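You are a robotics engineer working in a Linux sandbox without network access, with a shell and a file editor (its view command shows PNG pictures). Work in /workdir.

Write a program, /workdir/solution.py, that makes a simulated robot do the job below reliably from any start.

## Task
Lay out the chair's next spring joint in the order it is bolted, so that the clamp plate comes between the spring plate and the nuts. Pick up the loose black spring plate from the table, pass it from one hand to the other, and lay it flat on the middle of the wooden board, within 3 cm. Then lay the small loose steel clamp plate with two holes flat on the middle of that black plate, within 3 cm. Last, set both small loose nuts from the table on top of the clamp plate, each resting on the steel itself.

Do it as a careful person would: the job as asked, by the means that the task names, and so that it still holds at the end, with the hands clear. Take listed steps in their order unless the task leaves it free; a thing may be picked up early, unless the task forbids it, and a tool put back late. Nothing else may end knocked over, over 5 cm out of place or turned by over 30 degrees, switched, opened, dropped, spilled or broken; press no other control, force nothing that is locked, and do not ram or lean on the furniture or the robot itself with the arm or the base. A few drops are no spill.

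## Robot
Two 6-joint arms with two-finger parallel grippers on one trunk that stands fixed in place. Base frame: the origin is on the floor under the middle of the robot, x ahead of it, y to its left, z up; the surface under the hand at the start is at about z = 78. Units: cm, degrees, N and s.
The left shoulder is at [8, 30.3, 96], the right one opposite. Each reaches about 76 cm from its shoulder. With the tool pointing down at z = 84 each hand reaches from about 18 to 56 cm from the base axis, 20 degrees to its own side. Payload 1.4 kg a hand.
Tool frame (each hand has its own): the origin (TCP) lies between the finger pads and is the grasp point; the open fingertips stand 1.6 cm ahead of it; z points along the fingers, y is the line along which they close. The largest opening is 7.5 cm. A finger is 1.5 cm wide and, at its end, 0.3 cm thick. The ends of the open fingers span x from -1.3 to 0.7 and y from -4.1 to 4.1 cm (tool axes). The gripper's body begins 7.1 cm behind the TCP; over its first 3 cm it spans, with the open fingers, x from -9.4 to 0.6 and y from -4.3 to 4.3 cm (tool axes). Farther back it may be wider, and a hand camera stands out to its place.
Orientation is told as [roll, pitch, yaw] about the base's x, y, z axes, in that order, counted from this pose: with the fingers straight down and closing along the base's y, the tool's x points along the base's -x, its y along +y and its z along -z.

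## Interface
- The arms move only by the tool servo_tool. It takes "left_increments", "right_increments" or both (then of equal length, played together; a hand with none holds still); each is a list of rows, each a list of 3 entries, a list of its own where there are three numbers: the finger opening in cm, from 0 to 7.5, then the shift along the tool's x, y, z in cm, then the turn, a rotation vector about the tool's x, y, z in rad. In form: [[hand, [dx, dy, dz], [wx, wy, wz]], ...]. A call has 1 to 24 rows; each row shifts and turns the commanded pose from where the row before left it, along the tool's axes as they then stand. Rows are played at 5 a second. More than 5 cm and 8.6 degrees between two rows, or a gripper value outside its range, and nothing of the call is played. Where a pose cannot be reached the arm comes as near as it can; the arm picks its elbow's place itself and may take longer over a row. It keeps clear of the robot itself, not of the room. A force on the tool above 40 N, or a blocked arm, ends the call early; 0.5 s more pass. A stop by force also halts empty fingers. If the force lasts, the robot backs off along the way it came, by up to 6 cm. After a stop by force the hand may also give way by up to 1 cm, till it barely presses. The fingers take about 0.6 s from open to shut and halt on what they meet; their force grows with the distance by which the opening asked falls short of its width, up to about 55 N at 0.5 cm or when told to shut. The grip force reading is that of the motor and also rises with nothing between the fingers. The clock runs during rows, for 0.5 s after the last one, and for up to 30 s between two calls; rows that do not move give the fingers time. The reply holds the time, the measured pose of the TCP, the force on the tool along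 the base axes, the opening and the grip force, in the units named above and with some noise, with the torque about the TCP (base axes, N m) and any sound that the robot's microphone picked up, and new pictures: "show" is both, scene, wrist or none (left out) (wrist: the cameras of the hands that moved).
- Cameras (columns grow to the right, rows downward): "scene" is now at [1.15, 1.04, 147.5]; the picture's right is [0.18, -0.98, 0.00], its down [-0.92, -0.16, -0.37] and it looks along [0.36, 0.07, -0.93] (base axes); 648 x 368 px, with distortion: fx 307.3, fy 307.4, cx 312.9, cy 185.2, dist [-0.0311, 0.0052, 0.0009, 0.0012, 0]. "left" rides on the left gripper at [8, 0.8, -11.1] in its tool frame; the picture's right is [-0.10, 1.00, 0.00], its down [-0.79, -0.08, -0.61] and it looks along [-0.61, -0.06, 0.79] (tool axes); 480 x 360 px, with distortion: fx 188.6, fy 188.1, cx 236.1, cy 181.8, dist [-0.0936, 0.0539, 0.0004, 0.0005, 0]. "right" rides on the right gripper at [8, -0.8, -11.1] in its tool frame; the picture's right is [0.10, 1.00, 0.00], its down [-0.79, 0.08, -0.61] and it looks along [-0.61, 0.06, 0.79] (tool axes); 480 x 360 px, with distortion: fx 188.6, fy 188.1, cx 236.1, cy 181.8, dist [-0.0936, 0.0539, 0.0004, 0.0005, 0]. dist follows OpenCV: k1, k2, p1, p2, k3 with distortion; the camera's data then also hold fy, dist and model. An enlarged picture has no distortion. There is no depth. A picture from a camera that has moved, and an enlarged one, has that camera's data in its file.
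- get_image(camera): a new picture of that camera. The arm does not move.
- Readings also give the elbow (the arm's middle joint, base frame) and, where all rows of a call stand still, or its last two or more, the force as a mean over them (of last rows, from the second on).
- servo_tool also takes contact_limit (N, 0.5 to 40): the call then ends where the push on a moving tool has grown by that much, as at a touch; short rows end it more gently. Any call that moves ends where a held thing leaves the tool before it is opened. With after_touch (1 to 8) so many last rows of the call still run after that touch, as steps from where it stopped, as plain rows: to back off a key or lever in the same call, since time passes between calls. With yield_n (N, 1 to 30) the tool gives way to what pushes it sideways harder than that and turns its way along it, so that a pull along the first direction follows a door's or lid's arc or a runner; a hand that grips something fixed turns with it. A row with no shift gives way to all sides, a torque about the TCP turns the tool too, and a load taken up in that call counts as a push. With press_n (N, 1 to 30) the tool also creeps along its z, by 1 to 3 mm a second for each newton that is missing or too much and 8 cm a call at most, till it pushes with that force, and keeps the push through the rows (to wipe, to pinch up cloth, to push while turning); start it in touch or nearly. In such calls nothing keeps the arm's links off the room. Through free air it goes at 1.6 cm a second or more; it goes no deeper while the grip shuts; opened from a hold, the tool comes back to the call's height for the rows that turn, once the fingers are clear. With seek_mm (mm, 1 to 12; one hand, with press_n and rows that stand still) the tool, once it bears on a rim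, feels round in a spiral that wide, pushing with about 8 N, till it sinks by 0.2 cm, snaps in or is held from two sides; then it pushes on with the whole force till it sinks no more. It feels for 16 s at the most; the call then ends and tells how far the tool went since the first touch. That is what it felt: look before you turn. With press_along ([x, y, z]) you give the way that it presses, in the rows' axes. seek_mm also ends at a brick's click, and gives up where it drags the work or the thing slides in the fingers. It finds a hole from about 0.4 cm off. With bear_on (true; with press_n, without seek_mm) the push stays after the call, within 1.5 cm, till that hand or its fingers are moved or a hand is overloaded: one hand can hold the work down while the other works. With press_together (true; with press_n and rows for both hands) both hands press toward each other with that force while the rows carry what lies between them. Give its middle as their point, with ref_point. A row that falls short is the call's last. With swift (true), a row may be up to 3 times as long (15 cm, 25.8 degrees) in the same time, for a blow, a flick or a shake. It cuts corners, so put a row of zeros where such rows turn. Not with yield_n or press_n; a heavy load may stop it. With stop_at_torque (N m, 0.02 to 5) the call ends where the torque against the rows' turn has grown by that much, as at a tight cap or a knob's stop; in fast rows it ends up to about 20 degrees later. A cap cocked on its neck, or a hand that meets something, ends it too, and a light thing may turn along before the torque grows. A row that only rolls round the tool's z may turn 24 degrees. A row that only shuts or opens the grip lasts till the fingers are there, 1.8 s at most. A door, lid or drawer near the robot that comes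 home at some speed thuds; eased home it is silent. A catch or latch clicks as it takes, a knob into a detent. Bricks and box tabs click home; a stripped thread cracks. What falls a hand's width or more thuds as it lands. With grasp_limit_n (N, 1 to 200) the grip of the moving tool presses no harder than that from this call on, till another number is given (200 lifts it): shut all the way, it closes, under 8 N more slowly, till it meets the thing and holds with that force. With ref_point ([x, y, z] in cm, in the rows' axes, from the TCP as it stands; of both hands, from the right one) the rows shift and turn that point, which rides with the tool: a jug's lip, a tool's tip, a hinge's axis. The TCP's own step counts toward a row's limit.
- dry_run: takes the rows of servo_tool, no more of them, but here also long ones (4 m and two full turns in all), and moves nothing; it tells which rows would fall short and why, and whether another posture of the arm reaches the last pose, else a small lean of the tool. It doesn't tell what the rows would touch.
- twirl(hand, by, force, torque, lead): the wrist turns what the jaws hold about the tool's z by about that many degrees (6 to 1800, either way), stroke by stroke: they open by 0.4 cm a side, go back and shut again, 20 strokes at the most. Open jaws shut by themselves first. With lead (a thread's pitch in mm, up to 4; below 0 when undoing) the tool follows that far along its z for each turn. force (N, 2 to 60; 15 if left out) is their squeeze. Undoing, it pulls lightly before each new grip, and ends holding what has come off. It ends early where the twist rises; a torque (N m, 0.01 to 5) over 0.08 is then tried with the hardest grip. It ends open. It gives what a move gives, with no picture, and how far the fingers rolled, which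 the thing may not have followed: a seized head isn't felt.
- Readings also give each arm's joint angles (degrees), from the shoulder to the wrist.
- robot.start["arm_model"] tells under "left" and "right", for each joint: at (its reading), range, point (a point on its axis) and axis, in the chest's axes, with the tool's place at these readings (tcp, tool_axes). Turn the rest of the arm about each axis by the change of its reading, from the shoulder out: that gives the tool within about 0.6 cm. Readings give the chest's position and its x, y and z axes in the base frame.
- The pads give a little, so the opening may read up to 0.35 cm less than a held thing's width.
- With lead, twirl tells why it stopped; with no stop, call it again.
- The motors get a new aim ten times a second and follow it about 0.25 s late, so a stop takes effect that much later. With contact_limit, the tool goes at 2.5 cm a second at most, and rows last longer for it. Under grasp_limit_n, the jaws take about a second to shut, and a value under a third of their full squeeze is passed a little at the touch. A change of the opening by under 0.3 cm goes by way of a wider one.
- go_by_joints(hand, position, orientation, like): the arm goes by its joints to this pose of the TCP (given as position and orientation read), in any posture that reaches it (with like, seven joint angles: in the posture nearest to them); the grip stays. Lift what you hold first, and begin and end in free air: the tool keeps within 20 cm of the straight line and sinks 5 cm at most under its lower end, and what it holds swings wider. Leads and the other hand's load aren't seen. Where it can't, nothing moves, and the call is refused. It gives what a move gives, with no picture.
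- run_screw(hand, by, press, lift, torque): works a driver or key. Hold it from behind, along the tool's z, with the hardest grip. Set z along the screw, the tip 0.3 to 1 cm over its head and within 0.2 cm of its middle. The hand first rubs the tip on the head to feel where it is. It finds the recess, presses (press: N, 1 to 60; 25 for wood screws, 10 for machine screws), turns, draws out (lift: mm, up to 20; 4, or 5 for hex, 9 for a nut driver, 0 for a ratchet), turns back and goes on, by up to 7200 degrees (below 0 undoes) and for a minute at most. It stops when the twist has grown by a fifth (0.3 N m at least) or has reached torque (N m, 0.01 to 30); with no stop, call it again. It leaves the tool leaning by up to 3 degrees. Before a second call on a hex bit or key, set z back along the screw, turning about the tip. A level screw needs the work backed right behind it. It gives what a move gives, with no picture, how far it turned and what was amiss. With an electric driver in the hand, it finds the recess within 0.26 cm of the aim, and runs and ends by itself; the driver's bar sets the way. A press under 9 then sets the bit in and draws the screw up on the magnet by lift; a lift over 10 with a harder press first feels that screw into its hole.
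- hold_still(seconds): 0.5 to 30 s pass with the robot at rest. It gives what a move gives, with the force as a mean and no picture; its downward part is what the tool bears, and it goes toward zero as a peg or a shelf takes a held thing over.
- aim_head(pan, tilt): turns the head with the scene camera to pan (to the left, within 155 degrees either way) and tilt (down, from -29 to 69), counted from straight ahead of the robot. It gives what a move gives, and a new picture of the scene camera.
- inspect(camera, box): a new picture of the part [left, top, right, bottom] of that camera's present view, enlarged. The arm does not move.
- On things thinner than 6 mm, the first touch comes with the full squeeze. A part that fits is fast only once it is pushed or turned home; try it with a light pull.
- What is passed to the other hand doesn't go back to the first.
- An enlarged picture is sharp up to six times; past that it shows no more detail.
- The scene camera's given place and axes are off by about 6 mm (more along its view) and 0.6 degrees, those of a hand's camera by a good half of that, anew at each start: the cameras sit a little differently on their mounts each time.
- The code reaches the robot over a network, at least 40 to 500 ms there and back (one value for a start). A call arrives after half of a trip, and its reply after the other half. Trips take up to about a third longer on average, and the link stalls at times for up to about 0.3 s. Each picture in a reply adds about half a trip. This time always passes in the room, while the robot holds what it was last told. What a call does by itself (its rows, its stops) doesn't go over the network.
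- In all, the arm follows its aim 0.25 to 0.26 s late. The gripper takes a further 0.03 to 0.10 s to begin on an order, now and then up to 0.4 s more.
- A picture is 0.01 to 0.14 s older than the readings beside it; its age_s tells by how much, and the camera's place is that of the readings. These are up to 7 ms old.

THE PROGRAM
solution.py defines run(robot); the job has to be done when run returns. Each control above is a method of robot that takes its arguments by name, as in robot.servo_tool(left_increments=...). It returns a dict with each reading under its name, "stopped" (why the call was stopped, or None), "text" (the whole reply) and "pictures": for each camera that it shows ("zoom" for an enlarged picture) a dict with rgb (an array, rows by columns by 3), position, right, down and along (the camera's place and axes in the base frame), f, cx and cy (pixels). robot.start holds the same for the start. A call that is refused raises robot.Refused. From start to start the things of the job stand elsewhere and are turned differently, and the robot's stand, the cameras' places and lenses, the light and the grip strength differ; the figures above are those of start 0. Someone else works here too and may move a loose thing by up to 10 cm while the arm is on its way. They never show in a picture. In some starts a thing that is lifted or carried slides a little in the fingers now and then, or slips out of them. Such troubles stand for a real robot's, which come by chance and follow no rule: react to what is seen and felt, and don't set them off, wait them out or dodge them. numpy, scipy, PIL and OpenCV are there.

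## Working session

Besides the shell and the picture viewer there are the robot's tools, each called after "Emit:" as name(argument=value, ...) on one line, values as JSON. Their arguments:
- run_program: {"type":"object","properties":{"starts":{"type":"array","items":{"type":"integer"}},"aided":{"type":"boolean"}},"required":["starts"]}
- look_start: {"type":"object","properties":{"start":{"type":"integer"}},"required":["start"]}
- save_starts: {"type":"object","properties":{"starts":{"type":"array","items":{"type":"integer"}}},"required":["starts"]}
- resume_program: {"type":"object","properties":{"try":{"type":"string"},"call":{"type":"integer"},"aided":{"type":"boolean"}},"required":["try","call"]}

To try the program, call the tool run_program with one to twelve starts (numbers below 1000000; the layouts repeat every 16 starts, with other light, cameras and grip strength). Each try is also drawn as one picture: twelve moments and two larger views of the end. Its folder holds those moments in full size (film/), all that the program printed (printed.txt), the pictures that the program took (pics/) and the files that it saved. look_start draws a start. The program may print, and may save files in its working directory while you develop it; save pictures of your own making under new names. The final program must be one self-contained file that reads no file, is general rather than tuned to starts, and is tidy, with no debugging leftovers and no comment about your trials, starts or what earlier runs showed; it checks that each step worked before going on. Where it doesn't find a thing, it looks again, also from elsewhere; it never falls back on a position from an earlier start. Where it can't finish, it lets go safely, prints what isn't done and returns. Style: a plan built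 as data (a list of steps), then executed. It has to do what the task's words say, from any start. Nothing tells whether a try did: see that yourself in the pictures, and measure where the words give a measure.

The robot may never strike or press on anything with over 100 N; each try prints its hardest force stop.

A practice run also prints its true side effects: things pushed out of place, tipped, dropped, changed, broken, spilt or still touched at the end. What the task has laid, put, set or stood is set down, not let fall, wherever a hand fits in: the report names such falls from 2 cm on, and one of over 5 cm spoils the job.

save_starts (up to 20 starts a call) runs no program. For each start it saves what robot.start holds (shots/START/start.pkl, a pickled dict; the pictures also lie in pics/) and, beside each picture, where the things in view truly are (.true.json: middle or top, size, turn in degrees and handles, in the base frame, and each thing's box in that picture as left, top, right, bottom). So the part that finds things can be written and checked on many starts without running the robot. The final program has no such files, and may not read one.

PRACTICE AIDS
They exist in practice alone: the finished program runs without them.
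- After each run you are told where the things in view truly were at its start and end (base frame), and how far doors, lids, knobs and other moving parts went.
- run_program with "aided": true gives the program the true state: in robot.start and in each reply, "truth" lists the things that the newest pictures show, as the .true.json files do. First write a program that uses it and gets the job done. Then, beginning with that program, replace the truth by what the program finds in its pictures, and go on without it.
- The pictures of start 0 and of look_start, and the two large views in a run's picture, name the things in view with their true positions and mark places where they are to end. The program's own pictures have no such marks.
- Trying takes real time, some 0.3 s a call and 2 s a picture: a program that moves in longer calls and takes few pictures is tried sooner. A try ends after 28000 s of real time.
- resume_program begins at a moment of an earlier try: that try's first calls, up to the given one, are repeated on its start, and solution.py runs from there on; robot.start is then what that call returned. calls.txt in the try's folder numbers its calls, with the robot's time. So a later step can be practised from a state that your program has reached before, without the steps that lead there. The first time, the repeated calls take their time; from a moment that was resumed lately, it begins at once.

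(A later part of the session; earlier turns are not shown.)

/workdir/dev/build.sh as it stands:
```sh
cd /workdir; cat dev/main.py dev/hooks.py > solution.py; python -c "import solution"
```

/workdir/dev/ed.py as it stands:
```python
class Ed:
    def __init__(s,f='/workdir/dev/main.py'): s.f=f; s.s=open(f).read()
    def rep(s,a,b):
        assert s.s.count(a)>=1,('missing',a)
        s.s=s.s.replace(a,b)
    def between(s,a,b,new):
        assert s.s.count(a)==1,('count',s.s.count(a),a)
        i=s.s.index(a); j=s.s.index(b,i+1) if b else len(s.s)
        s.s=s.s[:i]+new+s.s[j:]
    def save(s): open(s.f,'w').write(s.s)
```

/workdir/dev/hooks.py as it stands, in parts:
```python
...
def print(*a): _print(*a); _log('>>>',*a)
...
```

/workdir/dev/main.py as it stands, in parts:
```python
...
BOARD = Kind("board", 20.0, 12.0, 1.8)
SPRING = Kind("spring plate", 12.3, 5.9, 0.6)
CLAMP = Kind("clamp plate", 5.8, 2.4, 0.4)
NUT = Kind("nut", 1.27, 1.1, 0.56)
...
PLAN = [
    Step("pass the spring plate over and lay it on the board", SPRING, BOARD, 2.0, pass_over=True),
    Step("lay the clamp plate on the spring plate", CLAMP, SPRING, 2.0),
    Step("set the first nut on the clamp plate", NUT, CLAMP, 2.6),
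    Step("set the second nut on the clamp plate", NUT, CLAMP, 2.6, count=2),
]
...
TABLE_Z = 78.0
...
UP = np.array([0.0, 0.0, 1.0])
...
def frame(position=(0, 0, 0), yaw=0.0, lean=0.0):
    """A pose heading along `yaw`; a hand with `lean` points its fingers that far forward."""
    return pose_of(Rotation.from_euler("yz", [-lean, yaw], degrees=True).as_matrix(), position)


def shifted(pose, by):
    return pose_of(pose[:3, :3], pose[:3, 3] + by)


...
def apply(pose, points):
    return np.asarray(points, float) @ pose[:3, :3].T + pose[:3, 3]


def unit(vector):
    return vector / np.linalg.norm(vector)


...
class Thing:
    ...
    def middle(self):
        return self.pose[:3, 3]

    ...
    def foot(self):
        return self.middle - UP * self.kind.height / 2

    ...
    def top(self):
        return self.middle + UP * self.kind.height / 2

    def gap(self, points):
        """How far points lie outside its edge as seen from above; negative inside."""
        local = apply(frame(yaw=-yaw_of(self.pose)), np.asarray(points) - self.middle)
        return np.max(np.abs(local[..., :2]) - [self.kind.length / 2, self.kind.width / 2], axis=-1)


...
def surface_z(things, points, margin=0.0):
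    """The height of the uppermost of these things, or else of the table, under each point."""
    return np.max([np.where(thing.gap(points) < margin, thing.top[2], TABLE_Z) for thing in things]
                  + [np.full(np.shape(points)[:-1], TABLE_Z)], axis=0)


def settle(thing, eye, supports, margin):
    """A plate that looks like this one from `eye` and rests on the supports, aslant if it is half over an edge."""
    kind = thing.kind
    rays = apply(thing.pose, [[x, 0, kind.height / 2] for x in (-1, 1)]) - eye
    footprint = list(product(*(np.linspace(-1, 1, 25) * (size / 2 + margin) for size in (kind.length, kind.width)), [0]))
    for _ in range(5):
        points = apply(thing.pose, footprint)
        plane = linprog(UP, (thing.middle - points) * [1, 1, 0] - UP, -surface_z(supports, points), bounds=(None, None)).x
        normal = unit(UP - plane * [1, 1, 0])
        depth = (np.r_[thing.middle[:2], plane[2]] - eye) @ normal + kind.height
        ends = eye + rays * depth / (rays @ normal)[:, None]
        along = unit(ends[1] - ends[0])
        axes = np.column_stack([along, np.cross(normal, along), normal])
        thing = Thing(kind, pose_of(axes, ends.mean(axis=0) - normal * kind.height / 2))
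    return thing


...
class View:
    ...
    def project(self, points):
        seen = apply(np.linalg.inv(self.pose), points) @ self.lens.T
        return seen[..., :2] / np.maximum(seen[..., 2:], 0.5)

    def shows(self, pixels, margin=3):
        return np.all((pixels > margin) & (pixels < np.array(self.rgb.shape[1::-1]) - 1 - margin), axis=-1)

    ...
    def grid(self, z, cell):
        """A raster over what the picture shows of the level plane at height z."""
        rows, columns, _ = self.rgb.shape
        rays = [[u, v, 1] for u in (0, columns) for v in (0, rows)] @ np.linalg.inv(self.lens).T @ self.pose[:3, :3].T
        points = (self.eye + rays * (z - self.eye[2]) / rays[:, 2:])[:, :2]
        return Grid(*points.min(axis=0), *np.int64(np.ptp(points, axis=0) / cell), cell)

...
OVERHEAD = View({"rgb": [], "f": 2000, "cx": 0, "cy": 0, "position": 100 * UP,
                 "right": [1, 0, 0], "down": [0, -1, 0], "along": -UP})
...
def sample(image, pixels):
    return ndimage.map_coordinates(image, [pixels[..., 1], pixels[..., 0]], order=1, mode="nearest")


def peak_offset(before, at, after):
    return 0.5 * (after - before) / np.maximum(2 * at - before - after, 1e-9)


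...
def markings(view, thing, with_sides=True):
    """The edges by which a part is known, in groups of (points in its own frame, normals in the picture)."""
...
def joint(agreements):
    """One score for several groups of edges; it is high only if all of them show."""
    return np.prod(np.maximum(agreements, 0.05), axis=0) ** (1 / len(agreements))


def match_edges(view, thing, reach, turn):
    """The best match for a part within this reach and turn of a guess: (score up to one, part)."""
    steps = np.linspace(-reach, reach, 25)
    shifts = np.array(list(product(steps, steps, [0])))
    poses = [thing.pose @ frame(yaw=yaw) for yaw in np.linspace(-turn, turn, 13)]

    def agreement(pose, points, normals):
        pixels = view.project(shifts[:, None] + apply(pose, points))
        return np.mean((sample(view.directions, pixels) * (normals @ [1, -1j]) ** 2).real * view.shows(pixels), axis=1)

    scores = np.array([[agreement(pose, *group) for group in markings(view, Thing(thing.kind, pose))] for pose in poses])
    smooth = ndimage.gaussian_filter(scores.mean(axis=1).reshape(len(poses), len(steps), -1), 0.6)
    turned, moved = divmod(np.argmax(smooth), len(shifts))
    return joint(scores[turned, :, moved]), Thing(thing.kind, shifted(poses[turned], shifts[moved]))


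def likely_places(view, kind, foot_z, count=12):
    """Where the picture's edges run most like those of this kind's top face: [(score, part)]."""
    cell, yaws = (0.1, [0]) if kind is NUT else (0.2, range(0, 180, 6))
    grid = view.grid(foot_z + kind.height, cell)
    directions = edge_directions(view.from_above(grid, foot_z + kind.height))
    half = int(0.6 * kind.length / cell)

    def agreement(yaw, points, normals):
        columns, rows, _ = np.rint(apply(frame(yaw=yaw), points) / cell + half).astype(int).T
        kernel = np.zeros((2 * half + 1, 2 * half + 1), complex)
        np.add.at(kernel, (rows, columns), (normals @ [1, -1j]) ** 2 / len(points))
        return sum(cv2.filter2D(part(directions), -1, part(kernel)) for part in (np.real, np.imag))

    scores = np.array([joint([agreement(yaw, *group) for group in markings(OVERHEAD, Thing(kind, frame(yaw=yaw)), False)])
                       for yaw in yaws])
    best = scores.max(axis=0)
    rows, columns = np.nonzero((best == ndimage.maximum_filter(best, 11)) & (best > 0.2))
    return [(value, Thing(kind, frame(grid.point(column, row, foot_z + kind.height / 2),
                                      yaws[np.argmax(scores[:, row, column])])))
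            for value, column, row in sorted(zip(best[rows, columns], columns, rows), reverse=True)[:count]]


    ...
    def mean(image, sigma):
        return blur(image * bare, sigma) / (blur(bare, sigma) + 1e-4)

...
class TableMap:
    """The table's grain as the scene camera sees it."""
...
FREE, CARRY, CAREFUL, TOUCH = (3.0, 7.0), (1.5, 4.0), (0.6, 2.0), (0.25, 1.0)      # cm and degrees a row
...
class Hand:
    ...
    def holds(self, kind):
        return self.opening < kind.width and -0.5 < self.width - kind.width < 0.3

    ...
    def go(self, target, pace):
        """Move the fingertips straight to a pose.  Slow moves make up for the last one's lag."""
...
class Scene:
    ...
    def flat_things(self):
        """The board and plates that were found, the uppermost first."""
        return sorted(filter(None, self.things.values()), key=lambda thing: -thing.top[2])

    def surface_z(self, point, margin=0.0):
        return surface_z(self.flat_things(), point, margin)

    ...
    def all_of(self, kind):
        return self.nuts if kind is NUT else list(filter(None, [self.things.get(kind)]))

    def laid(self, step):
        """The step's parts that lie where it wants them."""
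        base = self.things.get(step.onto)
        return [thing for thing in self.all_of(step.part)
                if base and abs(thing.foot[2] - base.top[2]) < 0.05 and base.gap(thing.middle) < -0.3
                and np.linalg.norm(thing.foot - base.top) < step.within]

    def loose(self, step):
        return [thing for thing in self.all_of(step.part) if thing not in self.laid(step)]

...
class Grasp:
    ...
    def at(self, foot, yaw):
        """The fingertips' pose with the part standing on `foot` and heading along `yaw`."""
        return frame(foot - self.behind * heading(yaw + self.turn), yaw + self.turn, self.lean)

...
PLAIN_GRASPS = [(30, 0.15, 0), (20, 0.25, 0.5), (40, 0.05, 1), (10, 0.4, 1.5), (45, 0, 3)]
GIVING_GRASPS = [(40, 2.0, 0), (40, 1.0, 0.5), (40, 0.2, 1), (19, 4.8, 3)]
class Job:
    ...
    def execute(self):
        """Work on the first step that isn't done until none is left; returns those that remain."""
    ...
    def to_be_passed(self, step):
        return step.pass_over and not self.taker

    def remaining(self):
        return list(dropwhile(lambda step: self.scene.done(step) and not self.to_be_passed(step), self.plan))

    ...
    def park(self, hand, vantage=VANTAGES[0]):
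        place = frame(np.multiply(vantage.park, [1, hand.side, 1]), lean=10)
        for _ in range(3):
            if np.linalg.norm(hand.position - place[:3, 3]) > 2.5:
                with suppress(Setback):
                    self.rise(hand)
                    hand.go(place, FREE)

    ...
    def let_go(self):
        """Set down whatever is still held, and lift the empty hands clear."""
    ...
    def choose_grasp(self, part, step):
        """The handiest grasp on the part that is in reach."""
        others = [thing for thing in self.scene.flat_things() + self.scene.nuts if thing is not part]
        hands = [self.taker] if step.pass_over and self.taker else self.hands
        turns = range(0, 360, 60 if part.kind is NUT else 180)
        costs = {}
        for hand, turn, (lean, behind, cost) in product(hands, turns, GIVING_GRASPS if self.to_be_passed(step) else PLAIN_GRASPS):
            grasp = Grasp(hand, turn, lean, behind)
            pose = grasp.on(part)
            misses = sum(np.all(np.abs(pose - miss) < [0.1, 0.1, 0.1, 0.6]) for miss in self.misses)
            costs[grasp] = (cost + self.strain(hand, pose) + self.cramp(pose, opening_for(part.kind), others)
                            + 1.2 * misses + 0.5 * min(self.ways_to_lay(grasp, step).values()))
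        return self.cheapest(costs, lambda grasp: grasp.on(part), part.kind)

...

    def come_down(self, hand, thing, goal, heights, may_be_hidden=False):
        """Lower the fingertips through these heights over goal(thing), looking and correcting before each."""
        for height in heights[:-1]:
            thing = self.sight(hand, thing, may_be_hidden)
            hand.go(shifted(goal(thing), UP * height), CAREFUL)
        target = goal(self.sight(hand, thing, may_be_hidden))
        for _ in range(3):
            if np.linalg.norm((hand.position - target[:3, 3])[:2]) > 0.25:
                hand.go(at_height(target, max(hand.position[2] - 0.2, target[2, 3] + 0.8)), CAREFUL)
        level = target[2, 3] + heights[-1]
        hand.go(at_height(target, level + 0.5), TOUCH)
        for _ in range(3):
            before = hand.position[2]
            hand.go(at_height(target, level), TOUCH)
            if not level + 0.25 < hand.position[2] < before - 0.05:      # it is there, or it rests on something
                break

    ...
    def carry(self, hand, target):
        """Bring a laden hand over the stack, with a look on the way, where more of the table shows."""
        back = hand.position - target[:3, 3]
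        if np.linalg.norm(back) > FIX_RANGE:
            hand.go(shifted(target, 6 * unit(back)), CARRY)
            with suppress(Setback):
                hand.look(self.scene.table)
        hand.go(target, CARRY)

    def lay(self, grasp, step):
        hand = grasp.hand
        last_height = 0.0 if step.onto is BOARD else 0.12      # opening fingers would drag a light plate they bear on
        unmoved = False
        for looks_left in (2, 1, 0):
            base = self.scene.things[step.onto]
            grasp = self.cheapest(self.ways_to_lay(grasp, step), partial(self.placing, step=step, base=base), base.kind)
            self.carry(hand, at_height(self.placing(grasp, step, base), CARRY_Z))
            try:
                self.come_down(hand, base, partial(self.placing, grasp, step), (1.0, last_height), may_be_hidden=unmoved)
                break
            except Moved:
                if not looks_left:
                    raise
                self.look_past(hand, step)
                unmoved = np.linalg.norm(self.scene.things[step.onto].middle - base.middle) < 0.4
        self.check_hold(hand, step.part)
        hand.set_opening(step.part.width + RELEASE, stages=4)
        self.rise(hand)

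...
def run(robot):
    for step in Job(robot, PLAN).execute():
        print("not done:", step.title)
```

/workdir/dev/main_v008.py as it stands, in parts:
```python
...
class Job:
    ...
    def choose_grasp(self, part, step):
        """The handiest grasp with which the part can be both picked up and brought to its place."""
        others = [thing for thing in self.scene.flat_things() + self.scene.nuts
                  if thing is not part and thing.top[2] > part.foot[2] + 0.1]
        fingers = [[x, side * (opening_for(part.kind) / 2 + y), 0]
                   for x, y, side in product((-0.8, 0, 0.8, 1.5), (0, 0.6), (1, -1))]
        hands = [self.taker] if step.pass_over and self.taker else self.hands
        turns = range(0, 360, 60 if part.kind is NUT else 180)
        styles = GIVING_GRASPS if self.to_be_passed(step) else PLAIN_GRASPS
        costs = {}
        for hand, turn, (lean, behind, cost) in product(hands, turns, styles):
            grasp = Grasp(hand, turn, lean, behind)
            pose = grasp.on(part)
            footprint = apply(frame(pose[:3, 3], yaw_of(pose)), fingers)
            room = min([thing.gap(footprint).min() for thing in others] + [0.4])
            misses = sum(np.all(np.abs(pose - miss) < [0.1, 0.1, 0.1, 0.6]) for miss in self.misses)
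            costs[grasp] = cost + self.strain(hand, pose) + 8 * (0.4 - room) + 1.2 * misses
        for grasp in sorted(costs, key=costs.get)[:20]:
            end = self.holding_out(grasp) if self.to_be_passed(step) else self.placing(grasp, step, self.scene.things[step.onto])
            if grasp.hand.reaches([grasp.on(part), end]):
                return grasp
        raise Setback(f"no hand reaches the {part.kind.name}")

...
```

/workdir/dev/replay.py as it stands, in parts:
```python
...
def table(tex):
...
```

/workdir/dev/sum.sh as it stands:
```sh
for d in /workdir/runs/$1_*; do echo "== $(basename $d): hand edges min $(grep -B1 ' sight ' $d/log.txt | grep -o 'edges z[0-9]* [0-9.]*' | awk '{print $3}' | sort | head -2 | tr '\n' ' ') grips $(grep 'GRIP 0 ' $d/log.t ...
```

```bash
cd /workdir; cp dev/main.py dev/main_v017.py; cat > /tmp/e1.py <<'E'
import sys; sys.path.insert(0,'/workdir/dev')
from ed import Ed
e=Ed()
# hysteresis
e.between("    def laid(self, step):","    def loose(",'''    def laid(self, step):
        """The step's parts that lie where it wants them; a plate that already bears another has some leeway."""
        base = self.things.get(step.onto)

        def in_place(part):
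            leeway = LEEWAY if self.surface_z(part.middle, margin=2) > part.top[2] else 0
            return (abs(part.foot[2] - base.top[2]) < 0.05 and base.gap(part.middle) < -0.3
                    and np.linalg.norm(part.foot - base.top) < step.within + leeway)

        return list(filter(in_place, self.all_of(step.part))) if base else []

''')
e.rep("ATTEMPTS = 7\n","ATTEMPTS = 7                 # for each step\nLEEWAY = 0.8                 # what a plate may shift once it is built on; the task allows 3 cm in all\n")
# map
e.rep('''    def bare_spot(''','''    def fill_in(self, newer):
        """Add the parts of the table that only the newer map shows."""
        self.texture = np.where(self.bare, self.texture, newer.texture)

    def bare_spot(''')
e.rep('''        if not keep_map:
            self.table = TableMap(views)
''','''        if arm_in_view:
            self.table.fill_in(TableMap(views))
        else:
            self.table = TableMap(views)
''')
e.rep("keep_map","arm_in_view")
# let go
e.rep('''        for hand in self.hands:
            if any(hand.holds(kind) for kind in (SPRING, CLAMP, NUT)):
''','''        laden = [hand for hand in self.hands if any(hand.holds(kind) for kind in (SPRING, CLAMP, NUT))]
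        for hand in self.hands:
            if hand in laden[-1:]:      # if both hold the plate, the first only opens
''')
# handover height
e.rep('''        giver.go(grasp.at(place, -90 * giver.side - grasp.turn), CARRY)
''','''        held_out = grasp.at(place, -90 * giver.side - grasp.turn)
        self.carry(giver, held_out)
        giver.go(held_out, CAREFUL)
''')
e.rep('''        """Work on the first step that isn't done until none is left; returns those that remain."""''','''        """Work on the first step that isn't done, until none is left or one has failed too often."""''')
e.rep('''                self.let_go()
        return self.remaining()
''','''                self.let_go()
''')
e.between("def run(robot):",None,'''def run(robot):
    job = Job(robot, PLAN)
    try:
        job.execute()
    except Exception as error:
        print("can't go on:", repr(error))
        job.let_go()
        for hand in job.hands:
            job.park(hand)
    for step in job.remaining():
        print("not done:", step.title)
''')
e.save()
E
python /tmp/e1.py; awk 'length>120{print FILENAME":"FNR": "length}' dev/main.py | wc -l; awk 'length>120{print FNR": "$0}' dev/main.py
```

```text
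10
167:     footprint = list(product(*(np.linspace(-1, 1, 25) * (size / 2 + margin) for size in (kind.length, kind.width)), [0]))
170:         plane = linprog(UP, (thing.middle - points) * [1, 1, 0] - UP, -surface_z(supports, points), bounds=(None, None)).x
299:     return steps[best + 1] + np.clip(peak_offset(before, at, after), -1, 1), (at > 0.12) & (at >= np.maximum(before, after))
356:         image = np.where(steel, cv2.morphologyEx(image, cv2.MORPH_CLOSE, np.ones([int(load / grid.cell) | 1] * 2)), image)
426:     scores = np.array([[agreement(pose, *group) for group in markings(view, Thing(thing.kind, pose))] for pose in poses])
445:     scores = np.array([joint([agreement(yaw, *group) for group in markings(OVERHEAD, Thing(kind, frame(yaw=yaw)), False)])
779:         levels = list(product(views, [TABLE_Z])) + list(product(self.close_views[:1], [t.top[2] for t in self.flat_things()]))
927:         """A cost for a far reach, a twisted wrist, a wrist out where the chair hangs over the table, or a low camera."""
947:         for hand, turn, (lean, behind, cost) in product(hands, turns, GIVING_GRASPS if self.to_be_passed(step) else PLAIN_GRASPS):
1110:                 self.come_down(hand, base, partial(self.placing, grasp, step), (1.0, last_height), may_be_hidden=unmoved)
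```

```bash
cd /workdir; cat > /tmp/e1.py <<'E'
import sys; sys.path.insert(0,'/workdir/dev')
from ed import Ed
e=Ed()
e.rep('''            leeway = LEEWAY if self.surface_z(part.middle, margin=2) > part.top[2] else 0
''','''            built_on = surface_z(self.flat_things() + self.nuts, part.middle, margin=2) > part.top[2] + 0.1
''')
e.rep("step.within + leeway)","step.within + LEEWAY * built_on)")
e.rep('''    footprint = list(product(*(np.linspace(-1, 1, 25) * (size / 2 + margin) for size in (kind.length, kind.width)), [0]))
''','''    spread = np.linspace(-1, 1, 25)
    footprint = list(product(spread * (kind.length / 2 + margin), spread * (kind.width / 2 + margin), [0]))
''')
e.between("        plane = linprog(","        ends = eye",'''        over_supports = (thing.middle - points) * [1, 1, 0] - UP, -surface_z(supports, points)
        slope_x, slope_y, lowest = linprog(UP, *over_supports, bounds=(None, None)).x
        normal = unit(UP - [slope_x, slope_y, 0])
        depth = (np.r_[thing.middle[:2], lowest] - eye) @ normal + kind.height
''')
e.rep('''    return steps[best + 1] + np.clip(peak_offset(before, at, after), -1, 1), (at > 0.12) & (at >= np.maximum(before, after))
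''','''    is_edge = (at > 0.12) & (at >= np.maximum(before, after))
    return steps[best + 1] + np.clip(peak_offset(before, at, after), -1, 1), is_edge
''')
e.rep('''        image = np.where(steel, cv2.morphologyEx(image, cv2.MORPH_CLOSE, np.ones([int(load / grid.cell) | 1] * 2)), image)
''','''        image[steel] = cv2.morphologyEx(image, cv2.MORPH_CLOSE, np.ones([int(load / grid.cell) | 1] * 2))[steel]
''')
e.between("    poses = [thing.pose @ frame(yaw=yaw)","def likely_places",'''    parts = [Thing(thing.kind, thing.pose @ frame(yaw=yaw)) for yaw in np.linspace(-turn, turn, 13)]

    def agreement(part, points, normals):
        pixels = view.project(shifts[:, None] + apply(part.pose, points))
        return np.mean((sample(view.directions, pixels) * (normals @ [1, -1j]) ** 2).real * view.shows(pixels), axis=1)

    scores = np.array([[agreement(part, *group) for group in markings(view, part)] for part in parts])
    smooth = ndimage.gaussian_filter(scores.mean(axis=1).reshape(len(parts), len(steps), -1), 0.6)
    turned, moved = divmod(np.argmax(smooth), len(shifts))
    return joint(scores[turned, :, moved]), Thing(thing.kind, shifted(parts[turned].pose, shifts[moved]))


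''')
e.between("    scores = np.array([joint([agreement(yaw, *group) for group in markings(OVERHEAD","    best = scores.max",'''    patterns = {yaw: markings(OVERHEAD, Thing(kind, frame(yaw=yaw)), with_sides=False) for yaw in yaws}
    scores = np.array([joint([agreement(yaw, *group) for group in patterns[yaw]]) for yaw in yaws])
''')
e.rep('''        levels = list(product(views, [TABLE_Z])) + list(product(self.close_views[:1], [t.top[2] for t in self.flat_things()]))
''','''        tops = [thing.top[2] for thing in self.flat_things()]
        levels = [*product(views, [TABLE_Z]), *product(self.close_views[:1], tops)]
''')
e.rep("a wrist out where the chair hangs over the table, or a low camera","a wrist out under the overhanging chair, or a low camera")
e.rep('''        costs = {}
        for hand, turn, (lean, behind, cost) in product(hands, turns, GIVING_GRASPS if self.to_be_passed(step) else PLAIN_GRASPS):
''','''        styles = GIVING_GRASPS if self.to_be_passed(step) else PLAIN_GRASPS
        costs = {}
        for hand, turn, (lean, behind, cost) in product(hands, turns, styles):
''')
e.rep("        last_height = 0.0 if step.onto is BOARD else 0.12      # opening fingers would drag a light plate they bear on","        heights = (1.0, 0.0 if step.onto is BOARD else 0.12)      # opening fingers would drag a light plate they touch")
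e.rep("(1.0, last_height), may_be_hidden","heights, may_be_hidden")
e.rep("Bring a laden hand over the stack, with","Bring a laden hand over the board, with")
e.save()
E
python /tmp/e1.py; awk 'length>120{print FNR": "$0}' dev/main.py; sh dev/build.sh; python -c "import solution"
```

```text
(no output)
```

Emit:
run_program(starts=[304,306,311,312,313,314,316,318])

```text
start 304: the program ran to its end; ended at 241 s after 151 calls; force stops 0; side effects: none; picture: runs/018_start304/film.png
truly, at the start (base frame, cm): new spring plate middle [36.9, -15.1, 78.3], turned 0.0 degrees; backing board top [40.0, 9.0, 79.8], turned -90.0 degrees; loose clamp plate middle [31.3, 21.2, 78.2], turned 0.0 degrees; combination spanner middle [67.0, -4.2, 78.3], turned -172.0 degrees; drill battery middle [66.4, -11.9, 80.8], turned 87.0 degrees
truly, at the end (base frame, cm): new spring plate middle [40.0, 8.8, 80.1], turned 120.0 degrees; backing board top [40.0, 9.0, 79.8], turned -90.0 degrees; loose clamp plate middle [40.3, 8.4, 80.6], turned 46.0 degrees; upper rear outer nut middle [39.2, 9.2, 81.1], turned -104.0 degrees; upper rear inner nut middle [40.5, 7.8, 81.1], turned -104.0 degrees
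truly, parts that move: drill trigger slides from 0 (shut) to 8 (open) mm: -0 at the start, -0 to -0 on the way, -0 at the end; drill direction switch slides from -4 (shut) to 4 (open) mm: -3.5 at the start, -3.5 to -3.5 on the way, -3.5 at the end; release button of the drill battery slides from 0 (shut) to 2 (open) mm: -0 at the start, -0 to -0 on the way, -0 at the end; drill chuck turns from 0 (shut) to 360 (open) degrees: -0 at the start, -0 to -0 on the way, -0 at the end
pass the spring plate over and lay it on the board
lay the clamp plate on the spring plate
set the first nut on the clamp plate
set the second nut on the clamp plate

start 306: the program ran to its end; ended at 204 s after 160 calls; force stops 0; side effects: none; picture: runs/018_start306/film.png
truly, at the start (base frame, cm): new spring plate middle [48.1, -37.3, 78.3], turned 0.0 degrees; backing board top [50.0, 4.0, 79.8], turned -90.0 degrees; loose clamp plate middle [43.0, 18.0, 78.2], turned 0.0 degrees
truly, at the end (base frame, cm): new spring plate middle [50.4, 3.6, 80.1], turned 120.0 degrees; backing board top [50.0, 4.0, 79.8], turned -90.0 degrees; loose clamp plate middle [50.4, 3.4, 80.6], turned 46.0 degrees; upper rear outer nut middle [49.5, 4.1, 81.1], turned -104.0 degrees; upper rear inner nut middle [51.1, 2.6, 81.1], turned -104.0 degrees
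truly, parts that move: release button of the drill battery slides from 0 (shut) to 2 (open) mm: -0 at the start, -0 to -0 on the way, -0 at the end; drill chuck turns from 0 (shut) to 360 (open) degrees: -0 at the start, -0 to -0 on the way, -0 at the end; drill trigger slides from 0 (shut) to 8 (open) mm: -0 at the start, -0 to -0 on the way, -0 at the end; drill direction switch slides from -4 (shut) to 4 (open) mm: -3.5 at the start, -3.5 to -3.5 on the way, -3.5 at the end
pass the spring plate over and lay it on the board
lay the clamp plate on the spring plate
set the first nut on the clamp plate
set the second nut on the clamp plate

start 311: the program ran to its end; ended at 223 s after 152 calls; force stops 0; side effects: none; picture: runs/018_start311/film.png
truly, at the start (base frame, cm): new spring plate middle [46.5, -20.4, 78.3], turned 0.0 degrees; backing board top [50.0, -1.0, 79.8], turned -90.0 degrees; loose clamp plate middle [41.1, 15.8, 78.2], turned 0.0 degrees
truly, at the end (base frame, cm): new spring plate middle [49.9, -1.0, 80.1], turned 120.0 degrees; backing board top [50.0, -1.0, 79.8], turned -90.0 degrees; loose clamp plate middle [49.9, -1.1, 80.6], turned 30.0 degrees; upper rear outer nut middle [49.3, -0.1, 81.1], turned -122.0 degrees; upper rear inner nut middle [50.4, -1.9, 81.1], turned -120.0 degrees
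truly, parts that move: drill trigger slides from 0 (shut) to 8 (open) mm: -0 at the start, -0 to -0 on the way, -0 at the end; release button of the drill battery slides from 0 (shut) to 2 (open) mm: -0 at the start, -0 to -0 on the way, -0 at the end; drill direction switch slides from -4 (shut) to 4 (open) mm: -3.5 at the start, -3.5 to -3.5 on the way, -3.5 at the end; drill chuck turns from 0 (shut) to 360 (open) degrees: -0 at the start, -0 to -0 on the way, -0 at the end
pass the spring plate over and lay it on the board
lay the clamp plate on the spring plate
set the first nut on the clamp plate
set the second nut on the clamp plate

start 312: the program ran to its end; ended at 201 s after 149 calls; force stops 0; side effects: none; picture: runs/018_start312/film.png
truly, at the start (base frame, cm): new spring plate middle [38.4, -23.5, 78.3], turned 0.0 degrees; backing board top [40.0, 4.0, 79.8], turned -90.0 degrees; loose clamp plate middle [32.8, 21.8, 78.2], turned 0.0 degrees; combination spanner middle [67.0, -9.2, 78.3], turned -172.0 degrees
truly, at the end (base frame, cm): new spring plate middle [40.2, 3.7, 80.1], turned 104.0 degrees; backing board top [40.0, 4.0, 79.8], turned -90.0 degrees; loose clamp plate middle [40.3, 3.4, 80.6], turned 29.0 degrees; upper rear outer nut middle [39.7, 4.4, 81.1], turned -121.0 degrees; upper rear inner nut middle [40.9, 2.4, 81.1], turned -121.0 degrees; combination spanner middle [59.5, 65.0, 78.3], turned -78.0 degrees
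truly, parts that move: drill trigger slides from 0 (shut) to 8 (open) mm: -0 at the start, -0 to -0 on the way, -0 at the end; drill direction switch slides from -4 (shut) to 4 (open) mm: -3.5 at the start, -3.5 to -3.5 on the way, -3.5 at the end; release button of the drill battery slides from 0 (shut) to 2 (open) mm: -0 at the start, -0 to -0 on the way, -0 at the end; drill chuck turns from 0 (shut) to 360 (open) degrees: -0 at the start, -0 to -0 on the way, -0 at the end
pass the spring plate over and lay it on the board
lay the clamp plate on the spring plate
set the first nut on the clamp plate
set the second nut on the clamp plate

start 313: the program ran to its end; ended at 264 s after 157 calls; force stops 0; side effects: none; picture: runs/018_start313/film.png
truly, at the start (base frame, cm): new spring plate middle [41.2, -41.9, 78.3], turned 0.0 degrees; backing board top [45.0, -1.0, 79.8], turned -90.0 degrees; loose clamp plate middle [36.4, 15.1, 78.2], turned 0.0 degrees
truly, at the end (base frame, cm): new spring plate middle [38.3, -7.3, 80.1], turned 92.0 degrees; backing board top [38.2, -7.3, 79.8], turned -89.0 degrees; loose clamp plate middle [38.2, -7.5, 80.6], turned 1.0 degrees; upper rear outer nut middle [37.9, -6.2, 81.1], turned -149.0 degrees; upper rear inner nut middle [38.2, -8.5, 81.1], turned -148.0 degrees
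truly, parts that move: drill trigger slides from 0 (shut) to 8 (open) mm: -0 at the start, -0 to -0 on the way, -0 at the end; release button of the drill battery slides from 0 (shut) to 2 (open) mm: -0 at the start, -0 to -0 on the way, -0 at the end
pass the spring plate over and lay it on the board
lay the clamp plate on the spring plate
set the first nut on the clamp plate
set the second nut on the clamp plate

start 314: the program ran to its end; ended at 215 s after 165 calls; force stops 0; side effects: none; picture: runs/018_start314/film.png
truly, at the start (base frame, cm): new spring plate middle [43.7, -19.7, 78.3], turned 0.0 degrees; backing board top [45.0, -1.0, 79.8], turned -90.0 degrees; loose clamp plate middle [38.0, 13.0, 78.2], turned 0.0 degrees
truly, at the end (base frame, cm): new spring plate middle [45.3, -0.9, 80.1], turned 105.0 degrees; backing board top [45.0, -1.0, 79.8], turned -90.0 degrees; loose clamp plate middle [45.2, -1.1, 80.6], turned 30.0 degrees; upper rear outer nut middle [44.3, 0.0, 81.1], turned -121.0 degrees; upper rear inner nut middle [45.5, -1.9, 81.1], turned -121.0 degrees
truly, parts that move: drill direction switch slides from -4 (shut) to 4 (open) mm: -3.5 at the start, -3.5 to -3.5 on the way, -3.5 at the end; release button of the drill battery slides from 0 (shut) to 2 (open) mm: -0 at the start, -0 to -0 on the way, -0 at the end; drill trigger slides from 0 (shut) to 8 (open) mm: -0 at the start, -0 to -0 on the way, -0 at the end; drill chuck turns from 0 (shut) to 360 (open) degrees: -0 at the start, -0 to -0 on the way, -0 at the end
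pass the spring plate over and lay it on the board
lay the clamp plate on the spring plate
set the first nut on the clamp plate
  setback: the nut is not where it was
set the first nut on the clamp plate
set the second nut on the clamp plate

start 316: the program ran to its end; ended at 218 s after 155 calls; force stops 0; side effects: none; picture: runs/018_start316/film.png
truly, at the start (base frame, cm): new spring plate middle [45.8, -31.6, 78.3], turned 0.0 degrees; backing board top [50.0, 4.0, 79.8], turned -90.0 degrees; loose clamp plate middle [41.4, 18.3, 78.2], turned 0.0 degrees
truly, at the end (base frame, cm): new spring plate middle [49.7, -3.7, 80.1], turned 120.0 degrees; backing board top [49.8, -3.3, 79.8], turned -90.0 degrees; loose clamp plate middle [49.9, -4.1, 80.6], turned 30.0 degrees; upper rear outer nut middle [49.1, -3.2, 81.1], turned -119.0 degrees; upper rear inner nut middle [50.3, -5.0, 81.1], turned -122.0 degrees
truly, parts that move: release button of the drill battery slides from 0 (shut) to 2 (open) mm: -0 at the start, -0 to -0 on the way, -0 at the end; drill trigger slides from 0 (shut) to 8 (open) mm: -0 at the start, -0 to -0 on the way, -0 at the end; drill direction switch slides from -4 (shut) to 4 (open) mm: -3.5 at the start, -3.5 to -3.5 on the way, -3.5 at the end; drill chuck turns from 0 (shut) to 360 (open) degrees: -0 at the start, -0 to -0 on the way, -0 at the end
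pass the spring plate over and lay it on the board
lay the clamp plate on the spring plate
set the first nut on the clamp plate
set the second nut on the clamp plate

start 318: the program ran to its end; ended at 193 s after 148 calls; force stops 0; side effects: none; picture: runs/018_start318/film.png
truly, at the start (base frame, cm): new spring plate middle [36.6, -40.1, 78.3], turned 0.0 degrees; backing board top [40.0, -1.0, 79.8], turned -90.0 degrees; loose clamp plate middle [32.5, 16.8, 78.2], turned 0.0 degrees
truly, at the end (base frame, cm): new spring plate middle [40.3, -1.0, 80.1], turned 104.0 degrees; backing board top [40.0, -1.0, 79.8], turned -90.0 degrees; loose clamp plate middle [40.3, -1.3, 80.6], turned 29.0 degrees; upper rear outer nut middle [39.7, -0.5, 81.1], turned -121.0 degrees; upper rear inner nut middle [40.7, -2.4, 81.1], turned -121.0 degrees; combination spanner middle [59.5, 60.0, 78.3], turned -78.0 degrees
truly, parts that move: drill trigger slides from 0 (shut) to 8 (open) mm: -0 at the start, -0 to -0 on the way, -0 at the end; drill direction switch slides from -4 (shut) to 4 (open) mm: -3.5 at the start, -3.5 to -3.5 on the way, -3.5 at the end; release button of the drill battery slides from 0 (shut) to 2 (open) mm: -0 at the start, -0 to -0 on the way, -0 at the end; drill chuck turns from 0 (shut) to 360 (open) degrees: -0 at the start, -0 to -0 on the way, -0 at the end
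pass the spring plate over and lay it on the board
lay the clamp plate on the spring plate
set the first nut on the clamp plate
set the second nut on the clamp plate
```

```bash
cd /workdir && cp dev/main.py dev/main_v018.py && sh dev/sum.sh 018 | cut -c1-200 | head -80; wc dev/main.py
```

```text
== 018_start304: hand edges min 0.42 0.42  grips r5.76 l5.82 l2.27 l1.02 l1.0 
== 018_start306: hand edges min 0.57 0.58  grips r5.78 l5.84 l2.26 l1.01 l0.97 
== 018_start311: hand edges min 0.57 0.58  grips r5.8 l5.85 l2.28 l1.02 l1.01 
    z5 r FINGERS False 0.155 [-7.42 -0.7  12.68]
== 018_start312: hand edges min 0.50 0.57  grips r5.78 l5.85 l2.28 l0.97 l0.99 
== 018_start313: hand edges min 0.45 0.58  grips r5.79 l5.86 l2.27 l1.0 l0.97 
== 018_start314: hand edges min 0.45 0.52  grips r5.82 l5.83 l2.27 l0.99 l0.98 
>>>   setback: the nut is not where it was
== 018_start316: hand edges min 0.44 0.57  grips r5.78 l5.8 l2.26 l1.0 l1.01 
== 018_start318: hand edges min 0.59 0.63  grips r5.78 l5.85 l2.27 l1.01 l1.01 
 1145  6280 53437 dev/main.py
```

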